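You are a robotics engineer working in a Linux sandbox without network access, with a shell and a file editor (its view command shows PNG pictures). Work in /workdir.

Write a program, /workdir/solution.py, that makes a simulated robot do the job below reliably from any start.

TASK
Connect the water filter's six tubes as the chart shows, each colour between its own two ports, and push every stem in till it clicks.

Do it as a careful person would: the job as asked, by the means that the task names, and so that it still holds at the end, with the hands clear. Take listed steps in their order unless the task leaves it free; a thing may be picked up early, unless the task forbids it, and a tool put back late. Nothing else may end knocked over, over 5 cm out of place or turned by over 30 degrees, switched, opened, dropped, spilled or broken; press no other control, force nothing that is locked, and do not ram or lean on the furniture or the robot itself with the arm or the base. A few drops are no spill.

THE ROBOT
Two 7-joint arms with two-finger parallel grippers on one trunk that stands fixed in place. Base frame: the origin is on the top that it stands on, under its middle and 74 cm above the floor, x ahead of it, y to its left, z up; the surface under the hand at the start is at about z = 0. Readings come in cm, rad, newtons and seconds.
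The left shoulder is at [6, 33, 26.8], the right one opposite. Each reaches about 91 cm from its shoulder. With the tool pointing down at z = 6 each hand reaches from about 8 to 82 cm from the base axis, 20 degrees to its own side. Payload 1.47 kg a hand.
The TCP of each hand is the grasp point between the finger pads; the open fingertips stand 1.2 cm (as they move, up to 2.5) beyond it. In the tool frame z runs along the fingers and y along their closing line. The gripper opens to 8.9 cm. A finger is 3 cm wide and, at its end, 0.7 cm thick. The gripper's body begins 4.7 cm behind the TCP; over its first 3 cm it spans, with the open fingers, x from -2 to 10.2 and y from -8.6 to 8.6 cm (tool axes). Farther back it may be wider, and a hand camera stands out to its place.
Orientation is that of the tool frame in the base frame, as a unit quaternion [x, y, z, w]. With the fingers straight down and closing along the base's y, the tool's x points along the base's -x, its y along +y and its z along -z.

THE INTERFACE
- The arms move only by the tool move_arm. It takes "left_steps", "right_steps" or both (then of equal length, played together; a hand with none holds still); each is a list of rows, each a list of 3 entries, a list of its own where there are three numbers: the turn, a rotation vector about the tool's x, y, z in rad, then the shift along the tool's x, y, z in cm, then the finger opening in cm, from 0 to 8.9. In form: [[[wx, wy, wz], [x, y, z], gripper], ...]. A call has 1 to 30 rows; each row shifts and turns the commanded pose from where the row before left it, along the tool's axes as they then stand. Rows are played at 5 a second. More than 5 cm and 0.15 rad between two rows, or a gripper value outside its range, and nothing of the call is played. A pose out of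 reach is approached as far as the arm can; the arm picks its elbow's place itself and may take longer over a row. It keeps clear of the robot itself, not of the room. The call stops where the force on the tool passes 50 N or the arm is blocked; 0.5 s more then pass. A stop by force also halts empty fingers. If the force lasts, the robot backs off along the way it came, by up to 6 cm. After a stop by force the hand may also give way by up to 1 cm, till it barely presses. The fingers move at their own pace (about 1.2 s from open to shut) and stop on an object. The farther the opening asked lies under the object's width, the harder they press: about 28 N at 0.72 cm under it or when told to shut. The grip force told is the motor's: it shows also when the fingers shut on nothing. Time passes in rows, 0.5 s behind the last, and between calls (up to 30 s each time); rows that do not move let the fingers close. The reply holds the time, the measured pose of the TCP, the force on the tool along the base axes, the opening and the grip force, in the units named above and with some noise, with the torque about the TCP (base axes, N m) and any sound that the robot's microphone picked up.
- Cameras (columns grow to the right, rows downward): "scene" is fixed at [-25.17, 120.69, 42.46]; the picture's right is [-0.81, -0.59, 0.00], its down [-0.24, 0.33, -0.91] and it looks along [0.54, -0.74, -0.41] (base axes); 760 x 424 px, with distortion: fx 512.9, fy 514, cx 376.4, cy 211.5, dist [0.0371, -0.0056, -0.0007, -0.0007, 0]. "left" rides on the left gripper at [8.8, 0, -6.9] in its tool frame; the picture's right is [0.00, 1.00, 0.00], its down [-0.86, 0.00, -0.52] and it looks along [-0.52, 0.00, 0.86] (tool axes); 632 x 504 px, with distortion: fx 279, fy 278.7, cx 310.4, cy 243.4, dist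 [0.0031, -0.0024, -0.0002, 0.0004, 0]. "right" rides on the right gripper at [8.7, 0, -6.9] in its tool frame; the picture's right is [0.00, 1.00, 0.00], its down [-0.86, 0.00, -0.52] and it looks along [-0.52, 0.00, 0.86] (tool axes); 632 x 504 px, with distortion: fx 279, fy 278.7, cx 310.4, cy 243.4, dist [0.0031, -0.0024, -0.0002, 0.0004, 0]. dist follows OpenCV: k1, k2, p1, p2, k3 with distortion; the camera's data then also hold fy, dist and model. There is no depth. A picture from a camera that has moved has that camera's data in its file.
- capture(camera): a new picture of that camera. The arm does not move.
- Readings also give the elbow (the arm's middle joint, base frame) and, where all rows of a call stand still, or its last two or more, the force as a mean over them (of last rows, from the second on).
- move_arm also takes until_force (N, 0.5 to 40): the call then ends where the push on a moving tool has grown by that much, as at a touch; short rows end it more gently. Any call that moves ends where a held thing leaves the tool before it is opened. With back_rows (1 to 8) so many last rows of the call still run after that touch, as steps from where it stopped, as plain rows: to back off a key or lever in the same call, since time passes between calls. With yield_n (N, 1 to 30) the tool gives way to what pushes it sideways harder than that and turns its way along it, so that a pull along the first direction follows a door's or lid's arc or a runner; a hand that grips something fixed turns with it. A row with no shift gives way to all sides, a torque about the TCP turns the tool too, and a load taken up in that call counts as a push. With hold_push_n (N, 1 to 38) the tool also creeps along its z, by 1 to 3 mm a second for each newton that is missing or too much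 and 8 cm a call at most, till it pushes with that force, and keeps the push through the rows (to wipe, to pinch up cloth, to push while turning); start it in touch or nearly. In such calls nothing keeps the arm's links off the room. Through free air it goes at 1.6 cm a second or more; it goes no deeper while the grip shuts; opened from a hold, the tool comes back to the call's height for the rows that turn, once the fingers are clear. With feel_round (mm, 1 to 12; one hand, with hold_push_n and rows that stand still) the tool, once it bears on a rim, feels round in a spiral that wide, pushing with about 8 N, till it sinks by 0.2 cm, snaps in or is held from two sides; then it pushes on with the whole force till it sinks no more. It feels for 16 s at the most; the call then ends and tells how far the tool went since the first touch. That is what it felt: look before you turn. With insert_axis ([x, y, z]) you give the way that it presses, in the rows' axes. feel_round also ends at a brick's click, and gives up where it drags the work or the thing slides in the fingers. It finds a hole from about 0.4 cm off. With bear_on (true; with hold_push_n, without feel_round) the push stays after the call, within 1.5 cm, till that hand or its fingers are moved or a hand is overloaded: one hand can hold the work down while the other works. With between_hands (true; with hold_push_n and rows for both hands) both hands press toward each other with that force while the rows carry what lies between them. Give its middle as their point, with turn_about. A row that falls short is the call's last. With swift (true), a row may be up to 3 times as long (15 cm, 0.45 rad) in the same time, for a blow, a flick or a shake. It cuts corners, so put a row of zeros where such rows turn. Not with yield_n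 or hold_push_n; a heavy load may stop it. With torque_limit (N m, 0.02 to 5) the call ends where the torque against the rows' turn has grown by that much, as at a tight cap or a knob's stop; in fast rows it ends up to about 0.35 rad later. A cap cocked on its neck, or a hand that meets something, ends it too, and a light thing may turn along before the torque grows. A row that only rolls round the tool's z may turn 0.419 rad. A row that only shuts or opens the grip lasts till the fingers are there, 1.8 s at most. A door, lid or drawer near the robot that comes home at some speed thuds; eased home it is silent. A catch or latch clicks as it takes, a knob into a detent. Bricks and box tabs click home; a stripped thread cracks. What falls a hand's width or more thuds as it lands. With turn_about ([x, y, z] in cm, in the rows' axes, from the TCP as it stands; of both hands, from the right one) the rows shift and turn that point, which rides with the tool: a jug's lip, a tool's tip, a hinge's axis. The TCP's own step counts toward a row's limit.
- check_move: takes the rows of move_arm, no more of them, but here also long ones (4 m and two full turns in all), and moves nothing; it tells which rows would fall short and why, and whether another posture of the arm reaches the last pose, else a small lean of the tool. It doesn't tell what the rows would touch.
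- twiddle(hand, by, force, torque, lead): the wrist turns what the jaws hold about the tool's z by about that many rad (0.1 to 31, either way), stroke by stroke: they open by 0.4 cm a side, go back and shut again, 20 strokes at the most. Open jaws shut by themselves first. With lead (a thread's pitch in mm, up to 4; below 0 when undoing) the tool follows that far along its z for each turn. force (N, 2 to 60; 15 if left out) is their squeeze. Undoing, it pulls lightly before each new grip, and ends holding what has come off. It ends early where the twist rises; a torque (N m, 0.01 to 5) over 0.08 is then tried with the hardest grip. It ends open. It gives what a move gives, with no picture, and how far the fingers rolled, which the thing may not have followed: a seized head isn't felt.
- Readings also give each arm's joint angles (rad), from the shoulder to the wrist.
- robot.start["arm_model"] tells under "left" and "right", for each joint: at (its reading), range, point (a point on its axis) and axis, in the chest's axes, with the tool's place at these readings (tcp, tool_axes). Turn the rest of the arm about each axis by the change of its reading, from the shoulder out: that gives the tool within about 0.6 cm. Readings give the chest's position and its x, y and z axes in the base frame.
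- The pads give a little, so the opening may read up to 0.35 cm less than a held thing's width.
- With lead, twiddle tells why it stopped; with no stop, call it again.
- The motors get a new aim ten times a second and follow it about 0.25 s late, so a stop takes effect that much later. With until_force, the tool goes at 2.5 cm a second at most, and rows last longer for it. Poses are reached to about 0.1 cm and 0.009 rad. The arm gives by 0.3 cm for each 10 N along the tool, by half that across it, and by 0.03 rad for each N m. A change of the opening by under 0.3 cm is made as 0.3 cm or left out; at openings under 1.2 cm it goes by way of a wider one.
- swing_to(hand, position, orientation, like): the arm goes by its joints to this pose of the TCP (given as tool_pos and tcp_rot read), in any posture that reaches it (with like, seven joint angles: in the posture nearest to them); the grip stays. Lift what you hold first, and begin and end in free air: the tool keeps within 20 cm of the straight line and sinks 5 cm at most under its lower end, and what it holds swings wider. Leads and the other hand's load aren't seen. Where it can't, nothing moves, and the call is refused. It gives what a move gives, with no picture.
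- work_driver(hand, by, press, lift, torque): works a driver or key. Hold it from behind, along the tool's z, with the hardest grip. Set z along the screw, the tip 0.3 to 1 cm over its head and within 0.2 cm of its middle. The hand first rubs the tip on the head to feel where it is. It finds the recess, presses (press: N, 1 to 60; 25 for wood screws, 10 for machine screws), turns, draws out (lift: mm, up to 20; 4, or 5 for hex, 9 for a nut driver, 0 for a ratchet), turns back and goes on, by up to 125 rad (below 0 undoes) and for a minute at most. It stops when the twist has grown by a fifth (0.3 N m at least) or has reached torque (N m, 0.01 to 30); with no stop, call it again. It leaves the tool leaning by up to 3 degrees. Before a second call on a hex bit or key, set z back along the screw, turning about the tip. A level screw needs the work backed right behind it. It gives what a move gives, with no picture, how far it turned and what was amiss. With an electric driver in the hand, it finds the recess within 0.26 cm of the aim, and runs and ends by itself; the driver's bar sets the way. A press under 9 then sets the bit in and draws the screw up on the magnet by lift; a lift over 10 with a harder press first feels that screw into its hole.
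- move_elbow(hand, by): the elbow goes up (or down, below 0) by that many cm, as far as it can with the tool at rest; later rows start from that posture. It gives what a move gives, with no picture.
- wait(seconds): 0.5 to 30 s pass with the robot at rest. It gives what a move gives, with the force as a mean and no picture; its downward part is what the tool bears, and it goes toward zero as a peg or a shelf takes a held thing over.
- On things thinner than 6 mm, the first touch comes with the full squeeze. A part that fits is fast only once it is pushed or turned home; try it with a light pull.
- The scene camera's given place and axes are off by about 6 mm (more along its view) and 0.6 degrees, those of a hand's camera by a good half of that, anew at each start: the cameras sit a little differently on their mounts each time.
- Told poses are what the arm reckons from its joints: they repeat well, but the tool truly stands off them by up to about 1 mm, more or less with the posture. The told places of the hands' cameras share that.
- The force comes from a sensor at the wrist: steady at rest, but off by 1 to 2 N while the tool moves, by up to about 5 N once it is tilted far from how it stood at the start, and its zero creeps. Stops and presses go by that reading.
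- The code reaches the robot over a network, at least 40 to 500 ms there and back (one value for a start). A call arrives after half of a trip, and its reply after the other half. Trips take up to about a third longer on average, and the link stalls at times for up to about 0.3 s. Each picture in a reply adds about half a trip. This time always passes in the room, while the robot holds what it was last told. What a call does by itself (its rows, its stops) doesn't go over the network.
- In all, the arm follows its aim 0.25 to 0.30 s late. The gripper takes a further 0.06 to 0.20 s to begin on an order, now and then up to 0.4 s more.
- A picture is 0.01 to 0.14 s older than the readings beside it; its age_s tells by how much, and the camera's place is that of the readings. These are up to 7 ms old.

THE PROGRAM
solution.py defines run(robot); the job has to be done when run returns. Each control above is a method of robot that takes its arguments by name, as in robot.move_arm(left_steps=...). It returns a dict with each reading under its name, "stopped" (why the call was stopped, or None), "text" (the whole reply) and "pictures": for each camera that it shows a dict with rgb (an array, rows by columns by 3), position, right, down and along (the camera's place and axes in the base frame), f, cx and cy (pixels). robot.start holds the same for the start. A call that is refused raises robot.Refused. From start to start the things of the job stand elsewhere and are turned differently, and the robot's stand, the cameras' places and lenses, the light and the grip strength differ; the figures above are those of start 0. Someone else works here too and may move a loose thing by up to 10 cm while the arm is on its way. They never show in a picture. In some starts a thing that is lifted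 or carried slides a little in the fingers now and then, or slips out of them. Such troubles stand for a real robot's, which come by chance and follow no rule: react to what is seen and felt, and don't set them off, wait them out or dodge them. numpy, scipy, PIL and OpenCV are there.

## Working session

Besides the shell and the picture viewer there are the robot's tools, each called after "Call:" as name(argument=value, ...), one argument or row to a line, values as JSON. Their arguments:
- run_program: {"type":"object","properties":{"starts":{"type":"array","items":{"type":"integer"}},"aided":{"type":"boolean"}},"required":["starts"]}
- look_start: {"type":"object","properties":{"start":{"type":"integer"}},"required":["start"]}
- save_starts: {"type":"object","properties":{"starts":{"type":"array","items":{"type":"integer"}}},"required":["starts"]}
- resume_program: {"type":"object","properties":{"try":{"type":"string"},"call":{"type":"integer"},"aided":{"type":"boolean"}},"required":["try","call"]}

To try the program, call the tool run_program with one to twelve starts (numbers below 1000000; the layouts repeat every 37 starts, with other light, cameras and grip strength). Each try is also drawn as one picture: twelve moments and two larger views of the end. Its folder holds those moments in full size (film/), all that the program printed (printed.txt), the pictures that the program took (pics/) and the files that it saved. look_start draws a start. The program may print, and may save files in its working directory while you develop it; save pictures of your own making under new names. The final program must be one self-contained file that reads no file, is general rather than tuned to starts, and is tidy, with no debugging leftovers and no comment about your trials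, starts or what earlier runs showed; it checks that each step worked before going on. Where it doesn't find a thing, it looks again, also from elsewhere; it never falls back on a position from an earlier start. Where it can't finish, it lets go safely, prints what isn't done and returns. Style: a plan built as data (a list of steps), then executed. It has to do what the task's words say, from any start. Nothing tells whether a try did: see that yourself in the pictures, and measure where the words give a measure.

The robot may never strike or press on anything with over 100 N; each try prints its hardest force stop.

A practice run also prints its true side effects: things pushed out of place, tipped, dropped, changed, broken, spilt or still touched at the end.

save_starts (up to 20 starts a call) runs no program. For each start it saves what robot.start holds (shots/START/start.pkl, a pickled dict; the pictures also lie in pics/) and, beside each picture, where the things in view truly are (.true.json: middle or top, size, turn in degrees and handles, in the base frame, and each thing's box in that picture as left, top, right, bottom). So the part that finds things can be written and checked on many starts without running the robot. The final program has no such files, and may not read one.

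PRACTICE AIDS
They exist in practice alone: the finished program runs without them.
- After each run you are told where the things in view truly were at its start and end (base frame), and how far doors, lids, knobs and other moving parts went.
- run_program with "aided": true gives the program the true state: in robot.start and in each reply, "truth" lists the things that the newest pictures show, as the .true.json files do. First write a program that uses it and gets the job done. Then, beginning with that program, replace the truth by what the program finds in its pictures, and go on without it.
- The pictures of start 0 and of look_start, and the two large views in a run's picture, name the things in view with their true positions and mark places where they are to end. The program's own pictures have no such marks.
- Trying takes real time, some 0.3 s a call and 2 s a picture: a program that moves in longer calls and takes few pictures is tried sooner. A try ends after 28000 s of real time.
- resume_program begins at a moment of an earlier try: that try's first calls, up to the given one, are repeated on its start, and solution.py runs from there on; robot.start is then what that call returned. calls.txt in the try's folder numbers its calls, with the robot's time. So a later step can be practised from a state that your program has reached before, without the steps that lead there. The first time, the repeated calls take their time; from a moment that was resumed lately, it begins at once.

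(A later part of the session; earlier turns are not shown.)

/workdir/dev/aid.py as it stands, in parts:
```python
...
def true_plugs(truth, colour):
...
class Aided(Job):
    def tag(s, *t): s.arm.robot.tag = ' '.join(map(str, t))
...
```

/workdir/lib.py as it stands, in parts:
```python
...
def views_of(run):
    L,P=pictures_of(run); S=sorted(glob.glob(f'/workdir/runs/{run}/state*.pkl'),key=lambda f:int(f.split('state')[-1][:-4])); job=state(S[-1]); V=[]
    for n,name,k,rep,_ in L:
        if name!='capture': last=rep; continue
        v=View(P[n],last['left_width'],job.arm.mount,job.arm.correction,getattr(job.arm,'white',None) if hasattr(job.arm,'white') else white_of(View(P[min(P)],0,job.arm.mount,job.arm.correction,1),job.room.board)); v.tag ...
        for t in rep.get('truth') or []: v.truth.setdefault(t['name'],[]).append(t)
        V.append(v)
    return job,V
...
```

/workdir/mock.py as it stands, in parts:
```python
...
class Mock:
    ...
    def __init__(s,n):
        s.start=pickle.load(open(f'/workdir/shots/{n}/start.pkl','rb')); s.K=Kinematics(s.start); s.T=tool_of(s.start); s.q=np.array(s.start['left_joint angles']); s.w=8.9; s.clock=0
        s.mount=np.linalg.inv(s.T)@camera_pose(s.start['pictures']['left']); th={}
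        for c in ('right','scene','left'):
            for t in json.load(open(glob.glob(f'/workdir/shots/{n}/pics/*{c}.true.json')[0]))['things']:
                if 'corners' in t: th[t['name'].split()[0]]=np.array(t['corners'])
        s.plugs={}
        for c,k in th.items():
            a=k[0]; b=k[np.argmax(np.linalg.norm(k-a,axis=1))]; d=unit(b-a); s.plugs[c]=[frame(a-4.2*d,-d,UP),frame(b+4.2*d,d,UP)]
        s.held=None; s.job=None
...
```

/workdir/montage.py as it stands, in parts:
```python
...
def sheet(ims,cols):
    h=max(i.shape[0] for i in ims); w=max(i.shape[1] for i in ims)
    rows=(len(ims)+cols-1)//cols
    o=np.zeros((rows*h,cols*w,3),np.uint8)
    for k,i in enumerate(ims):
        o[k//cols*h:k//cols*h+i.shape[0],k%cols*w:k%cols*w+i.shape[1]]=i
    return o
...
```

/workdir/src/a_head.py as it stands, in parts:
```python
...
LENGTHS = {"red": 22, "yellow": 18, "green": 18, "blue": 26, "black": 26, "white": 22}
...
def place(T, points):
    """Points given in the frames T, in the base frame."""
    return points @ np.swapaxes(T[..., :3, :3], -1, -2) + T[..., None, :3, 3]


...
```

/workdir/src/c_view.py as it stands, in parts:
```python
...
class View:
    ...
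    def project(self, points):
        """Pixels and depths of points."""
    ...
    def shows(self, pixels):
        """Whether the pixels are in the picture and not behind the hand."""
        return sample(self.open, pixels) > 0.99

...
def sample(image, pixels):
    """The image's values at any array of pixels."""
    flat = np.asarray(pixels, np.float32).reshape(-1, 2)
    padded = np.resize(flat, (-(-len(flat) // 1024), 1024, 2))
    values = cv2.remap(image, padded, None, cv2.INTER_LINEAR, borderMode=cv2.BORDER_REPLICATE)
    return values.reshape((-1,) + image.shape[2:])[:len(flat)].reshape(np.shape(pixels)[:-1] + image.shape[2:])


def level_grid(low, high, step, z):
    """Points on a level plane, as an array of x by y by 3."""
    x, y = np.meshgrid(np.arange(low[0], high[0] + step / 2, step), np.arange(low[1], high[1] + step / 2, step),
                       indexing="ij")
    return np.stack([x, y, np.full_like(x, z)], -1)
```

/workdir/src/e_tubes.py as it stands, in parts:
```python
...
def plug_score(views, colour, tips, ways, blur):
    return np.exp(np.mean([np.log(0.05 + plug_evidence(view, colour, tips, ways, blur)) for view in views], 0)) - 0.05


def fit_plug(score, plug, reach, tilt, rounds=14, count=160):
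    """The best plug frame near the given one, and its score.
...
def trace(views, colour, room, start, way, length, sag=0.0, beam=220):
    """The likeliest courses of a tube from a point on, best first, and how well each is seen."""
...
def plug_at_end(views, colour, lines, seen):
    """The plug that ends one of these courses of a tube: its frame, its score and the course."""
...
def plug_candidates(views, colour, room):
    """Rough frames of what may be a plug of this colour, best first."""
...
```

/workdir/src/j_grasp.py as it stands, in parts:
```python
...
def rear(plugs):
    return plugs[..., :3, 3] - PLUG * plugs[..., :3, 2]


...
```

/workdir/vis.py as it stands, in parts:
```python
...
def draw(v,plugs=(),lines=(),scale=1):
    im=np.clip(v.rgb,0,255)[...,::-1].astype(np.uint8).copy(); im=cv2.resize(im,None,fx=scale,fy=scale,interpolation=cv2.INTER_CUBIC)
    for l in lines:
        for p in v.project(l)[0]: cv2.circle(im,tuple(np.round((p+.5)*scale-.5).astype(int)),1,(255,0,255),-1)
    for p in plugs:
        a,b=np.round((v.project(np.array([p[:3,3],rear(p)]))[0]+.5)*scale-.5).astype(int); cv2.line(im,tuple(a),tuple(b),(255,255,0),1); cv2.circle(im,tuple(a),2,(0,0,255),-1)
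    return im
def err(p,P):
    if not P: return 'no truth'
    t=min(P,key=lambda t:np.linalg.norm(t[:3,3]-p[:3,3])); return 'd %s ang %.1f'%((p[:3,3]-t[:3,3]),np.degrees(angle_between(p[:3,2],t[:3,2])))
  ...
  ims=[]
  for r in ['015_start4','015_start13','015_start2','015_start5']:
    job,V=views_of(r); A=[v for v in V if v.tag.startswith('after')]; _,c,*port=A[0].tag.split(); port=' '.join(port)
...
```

View /workdir/v/a.png

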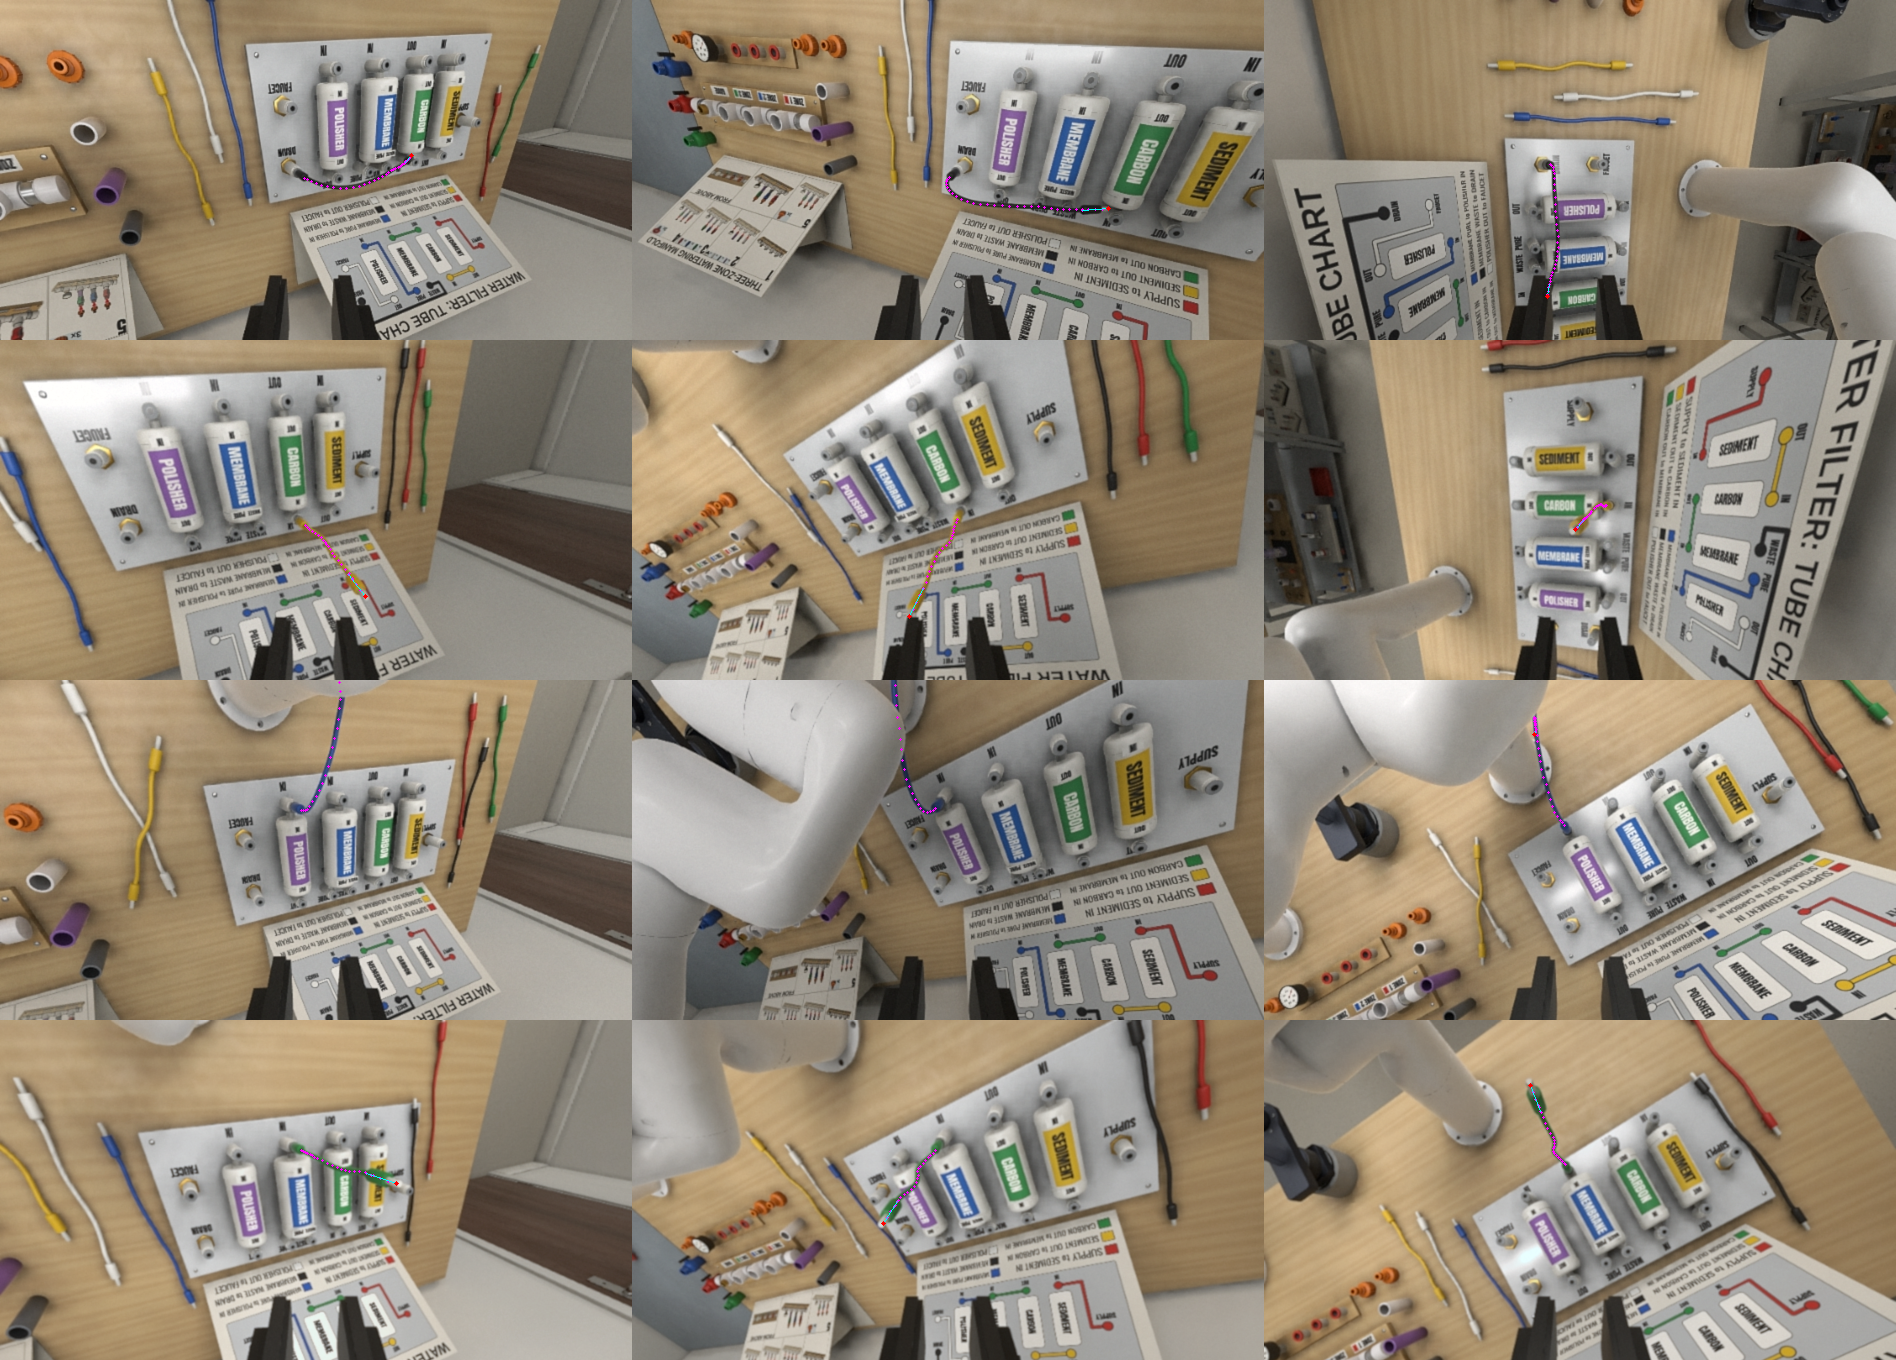

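```bash
cd /workdir; cat >> src/e_tubes.py <<'E'


def find_tube(views, colour, room):
    """A loose tube's plugs that are seen well, and its course, or None."""
    best = (0.3, None)
    for rough in plug_candidates(views, colour, room)[:4]:
        plug, score = fit_plug(lambda *a: plug_score(views, colour, *a), rough, (0.3, 0.3, 0.4), 0.15, 10, 96)
        if score < 0.33:
            continue
        lines, seen = trace(views, colour, room, rear(plug), -plug[:3, 2], LENGTHS[colour] + 1.6, sag=0.02, beam=120)
        other, other_score, line, seen = plug_at_end(views, colour, lines, seen)
        merit = (score * other_score * seen ** 2) ** 0.25
        if merit > best[0]:
            best = (merit, ([plug, other] if other_score > 0.33 else [plug], np.r_[np.linspace(plug[:3, 3], rear(plug), 5), line]))
        if merit > 0.5:
            break
    return best[1], best[0]
E
cat > t1.py <<'E'
from vis import *
ims=[]
for r in sorted(r[5:] for r in glob.glob('runs/015_*')):
    job,V=views_of(r); z=[v for v in V if v.tag.startswith('zone')][0]; y=80 if z.eye[1]>48 else 15
    pts=np.array([(x,y+d,0.) for x in range(10,55,5) for d in (-6,0,6)])
    o=max([v for v in V if v.n<z.n],key=lambda v:v.shows(v.project(pts)[0]).mean()-0.004*np.linalg.norm(v.eye-[31,y,0])); A=[z,o]; PP=[];LL=[]
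    for c in (('red','green','black') if y>48 else ('yellow','blue','white')):
        t0=time.time(); f,m=find_tube(A,c,job.room); T=true_plugs(z.truth,c)
        print(r[4:],c,'%.2f t%.1f'%(m,time.time()-t0),*([err(p,T)+' z%.2f'%(p[2,3]-3*p[2,2]) for p in f[0]] if f else []))
        if f: PP+=f[0]; LL.append(f[1])
    ims.append(draw(z,PP,LL)[:330])
cv2.imwrite('v/a.png',sheet(ims,3))
E
python3 t1.py
```

```text
start0 yellow 0.68 t0.3 d [-0.27  0.16  0.43] ang 4.2 z0.93 d [-0.09  0.14  0.36] ang 2.0 z0.96
start0 blue 0.65 t0.3 d [-0.12  0.05  0.34] ang 2.6 z0.91 d [-1.92 -0.32  2.94] ang 33.8 z1.98
start0 white 0.72 t0.3 no truth z1.02 no truth z1.03
start1 yellow 0.62 t0.2 d [-0.11 -0.16 -0.71] ang 4.2 z0.20 d [ 0.07 -0.01  0.14] ang 1.8 z0.75
start1 blue 0.72 t0.2 d [-0.09  0.    0.1 ] ang 2.2 z0.69 d [ 0.   -0.03  0.11] ang 3.0 z0.66
start1 white 0.71 t0.3 no truth z0.85 no truth z0.84
start10 red 0.72 t0.2 d [ 0.07  0.09 -0.19] ang 1.9 z0.46 d [ 0.18 -0.07  0.09] ang 2.5 z0.65
start10 green 0.72 t0.2 d [0.12 0.02 0.16] ang 4.0 z0.65 d [ 0.2  -0.05  0.14] ang 4.1 z0.63
start10 black 0.60 t0.3 d [ 0.23 -0.12  0.26] ang 4.6 z0.73
start13 yellow 0.65 t0.2 d [0.09 0.13 0.15] ang 3.3 z0.79 d [ 0.16 -0.02  0.  ] ang 1.6 z0.77
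start13 blue 0.73 t0.2 d [-0.03  0.12  0.2 ] ang 2.7 z0.76 d [0.21 0.04 0.17] ang 3.1 z0.73
start13 white 0.66 t0.3 no truth z0.90 no truth z0.82
start2 yellow 0.63 t0.3 d [ 0.08  0.04 -0.11] ang 1.3 z0.64 d [ 0.17  0.05 -0.15] ang 3.8 z0.74
start2 blue 0.65 t0.3 d [ 0.09  0.11 -0.23] ang 2.9 z0.60 d [ 0.09  0.08 -0.76] ang 4.1 z0.15
start2 white 0.60 t0.3 no truth z0.61 no truth z0.39
start4 red 0.73 t0.3 d [-0.08 -0.    0.16] ang 4.1 z0.65 d [ 0.   -0.15  0.14] ang 3.2 z0.68
start4 green 0.71 t0.2 d [-0.13 -0.14  0.14] ang 3.9 z0.66 d [-0.15 -0.08  0.09] ang 3.1 z0.63
start4 black 0.78 t0.3 d [-0.09 -0.06  0.16] ang 3.4 z0.69 d [-0.05 -0.1   0.2 ] ang 2.6 z0.77
start5 red 0.70 t0.3 d [ 0.1  -0.1  -0.58] ang 6.7 z0.47 d [0.13 0.02 0.18] ang 4.2 z0.66
start5 green 0.70 t0.2 d [-0.04 -0.02  0.15] ang 3.0 z0.70 d [ 0.09 -0.03  0.17] ang 2.9 z0.72
start5 black 0.64 t0.3 d [0.06 0.   0.19] ang 1.9 z1.97 d [0.17 0.07 0.04] ang 3.2 z0.62
start8 yellow 0.52 t0.3 d [-0.3  -0.06  0.7 ] ang 18.1 z0.47 d [-25.53   3.12  -2.01] ang 155.2 z-0.09
start8 blue 0.52 t0.3 d [-0.01 -0.17  0.71] ang 10.6 z0.88 d [ 0.32  0.25 -1.14] ang 16.1 z0.37
start8 white 0.44 t0.7 d [ 5.08 38.66  5.89] ang 49.3 z7.93 d [23.38 24.95 -0.6 ] ang 92.6 z2.80
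start9 red 0.72 t0.2 d [ 0.08  0.25 -0.38] ang 5.1 z0.58 d [0.05 0.07 0.14] ang 2.0 z0.74
start9 green 0.69 t0.2 d [-0.21  0.18  0.34] ang 2.7 z0.90 d [0.03 0.04 0.22] ang 2.6 z0.80
start9 black 0.78 t0.3 d [-0.11  0.28  0.26] ang 2.7 z0.83 d [0.05 0.01 0.43] ang 4.9 z0.87
```

View /workdir/v/a.png

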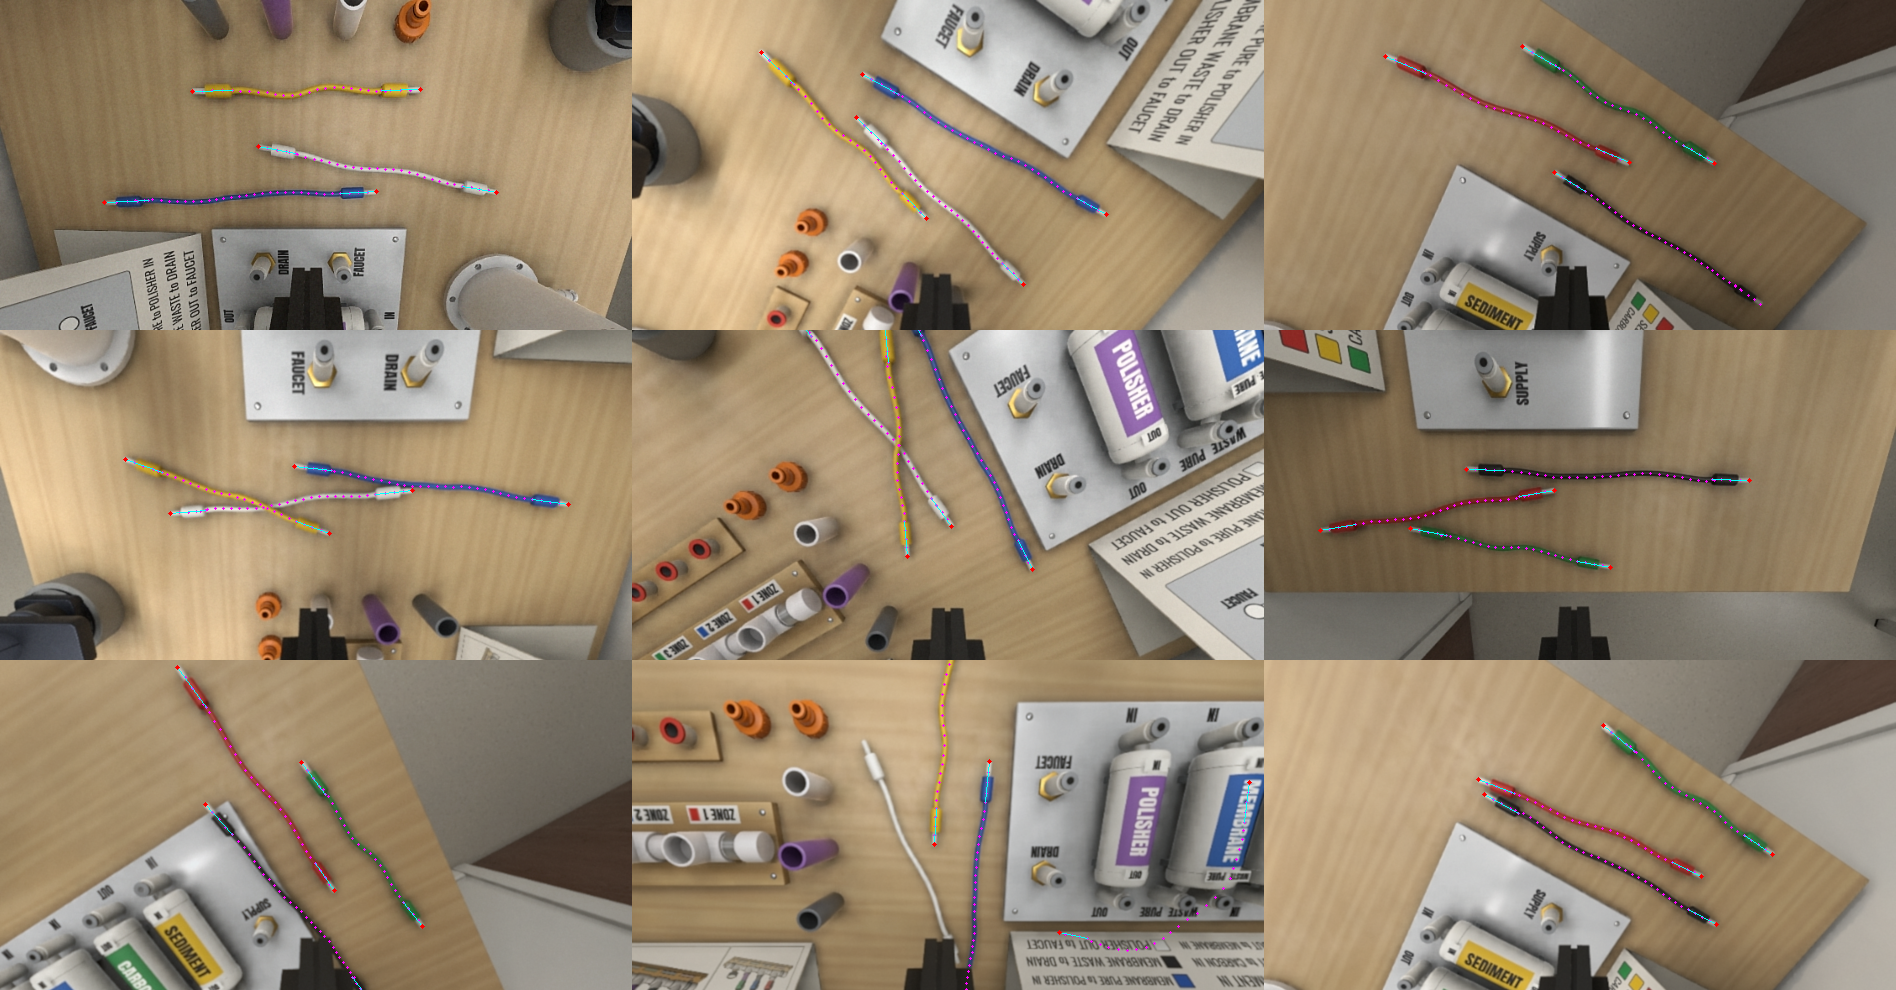

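```bash
cd /workdir; cat > t1.py <<'E'
from vis import *
ims=[]
for r,tag,k in [('015_start0','zone',0),('015_start8','zone',0),('015_start2','zone',0),('015_start4','after',1),('015_start4','after',0),('015_start13','after',1)]:
    job,V=views_of(r); z=[v for v in V if v.tag.startswith(tag)][k]; B=job.room.board
    g=level_grid((-30,-70),(30,-38),0.1,0); im=sample(z.rgb,z.project(place(B,g))[0]).transpose(1,0,2)[...,::-1].clip(0,255).astype(np.uint8).copy()
    for x in range(-30,31,5): cv2.line(im,((x+30)*10,0),((x+30)*10,400),(0,0,255) if x==0 else (255,255,0),1)
    for y in range(-70,-38,5): cv2.line(im,(0,(y+70)*10),(600,(y+70)*10),(0,0,255) if y==-50 else (255,255,0),1)
    e=place(np.linalg.inv(B),z.eye[None])[0]; cv2.putText(im,'%s eye %s B %s %.1f'%(r[4:],e.round(),B[:2,3].round(1),np.degrees(np.arctan2(B[1,0],B[0,0]))),(3,315),0,0.5,(0,0,0),2); ims.append(im)
cv2.imwrite('v/a.png',sheet(ims,3))
import json
for n in range(37):
    th={}
    for c in ('right','scene','left'):
        for t in json.load(open(glob.glob(f'/workdir/shots/{n}/pics/*{c}.true.json')[0]))['things']:
            if 'corners' in t: th[t['name'].split()[0]]=np.array(t['corners'])
    s='%2d'%n
    for c in ('yellow','white','blue'):
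        if c in th: k=th[c]; a=k[0]; b=k[np.argmax(np.linalg.norm(k-a,axis=1))]; a,b=sorted([a,b],key=lambda p:p[0]); s+=' | %s %4.0f %4.1f  %4.0f %4.1f'%(c[0],a[0],a[1],b[0],b[1])
    print(s)
E
python3 t1.py
```

```text
 0 | y   23  7.0    40  7.1 | w   12 17.7    33 13.8 | b   27 18.6    52 19.5
 1 | y   12 14.2    29  9.4 | w   24 13.5    44  7.9 | b   23 19.1    48 19.9
 2 | y   16 17.1    32  9.2 | w   10 11.2    31 13.8 | b   16 21.4    41 20.6
 3 | y   12 18.2    29 16.8 | w   31 13.2    52 12.7 | b   26 18.7    51 18.2
 4 | y   29 10.3    46 11.7 | w   14 14.2    36 15.8 | b   19 19.4    44 19.4
 5 | y   16  6.7    33  8.5 | w   21 12.7    42 12.3 | b   26 19.3    52 21.7
 6 | y   18  8.2    35  7.6 | w   30 16.0    51 18.8 | b   11 17.1    36 18.2
 7 | y   30  8.9    47  5.3 | w   28 15.0    49 17.0 | b   29 19.9    54 23.6
 8 | y   12 16.3    30 14.2 | w   26  7.6    46 15.5 | b   29 20.1    54 18.4
 9 | y   31  8.0    48  7.8 | w   24 13.6    45 11.4 | b   26 19.7    51 21.9
10 | y   29  6.9    46 10.5 | w   10 21.8    30 16.8 | b   14 15.3    39 19.6
11 | y   12  5.9    29  8.0 | w   29 14.4    50 16.1 | b   32 19.5    58 21.7
12 | y   28 16.3    44 10.5 | w   25  5.2    42 17.6 | b   25 18.9    50 21.3
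13 | y   13 17.6    29 11.7 | w   18 13.1    39 15.0 | b   33 17.7    58 14.2
14 | y   29 10.7    46  7.7 | w   17 10.6    38 14.4 | b   25 18.9    51 15.7
15 | y   32 10.6    49  7.6 | w   21 15.9    42 10.9 | b   13 19.2    38 19.8
16 | y   15  6.6    32  8.9 | w   14 17.3    36 17.2 | b   30 11.8    52 24.4
17 | y   27  9.4    44  6.7 | w   28 16.8    50 19.6 | b   16 20.0    40 14.6
18 | y   17  9.6    35  8.9 | w   30 14.4    52 11.0 | b   16 21.6    42 19.8
19 | y   20  7.5    37  9.4 | w   17 12.8    38 13.1 | b   17 20.1    42 19.5
20 | y   15  9.9    32  6.6 | w   14 16.4    36 15.2 | b   16 20.2    42 20.2
21 | y   27  6.6    44  9.1 | w   11 16.8    32 17.2 | b   26 20.2    52 19.8
22 | y   17  8.2    35  9.5 | w   33 13.4    54 16.3 | b   22 20.1    47 22.4
23 | y   30 10.6    46  4.0 | w   12 16.0    34 15.8 | b   24 18.5    49 21.2
24 | y   16 10.7    34  9.5 | w    9 21.8    29 15.1 | b   33 19.9    59 19.0
25 | y   15  5.2    32  9.2 | w   18 19.4    40 16.9 | b   34 20.2    60 22.3
26 | y   30  8.2    47  4.9 | w   23 11.8    43 20.3 | b   22 20.8    44  8.1
27 | y   22  6.6    39 10.3 | w   26 15.7    48 15.0 | b   21 19.8    47 19.0
28 | y   22  9.2    39  8.9 | w   36 14.9    56  7.4 | b   26 19.5    52 19.5
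29 | y   25  6.1    42 10.9 | w   29 16.0    50 18.5 | b   13 23.1    38 20.1
30 | y   17  7.4    35  5.8 | w   22 13.0    43 14.5 | b   24 18.9    49 15.6
31 | y   22  7.3    40  7.5 | w   12 13.1    34 10.7 | b   29 21.1    55 21.5
32 | y   15  5.6    32  8.1 | w   23 12.2    45 12.3 | b   25 18.2    51 18.5
33 | y   24  6.2    41  8.9 | w   11 13.5    33 14.6 | b   18 18.6    44 19.6
34 | y   16  9.2    33 10.1 | w   25 16.6    46 16.5 | b   17 19.2    42 20.7
35 | y   15 12.1    32  7.0 | w   24 15.1    45  9.0 | b   28 19.4    53 14.2
36 | y   10 15.3    27 10.0 | w   22 14.9    43 12.9 | b   18 19.1    44 18.6
```

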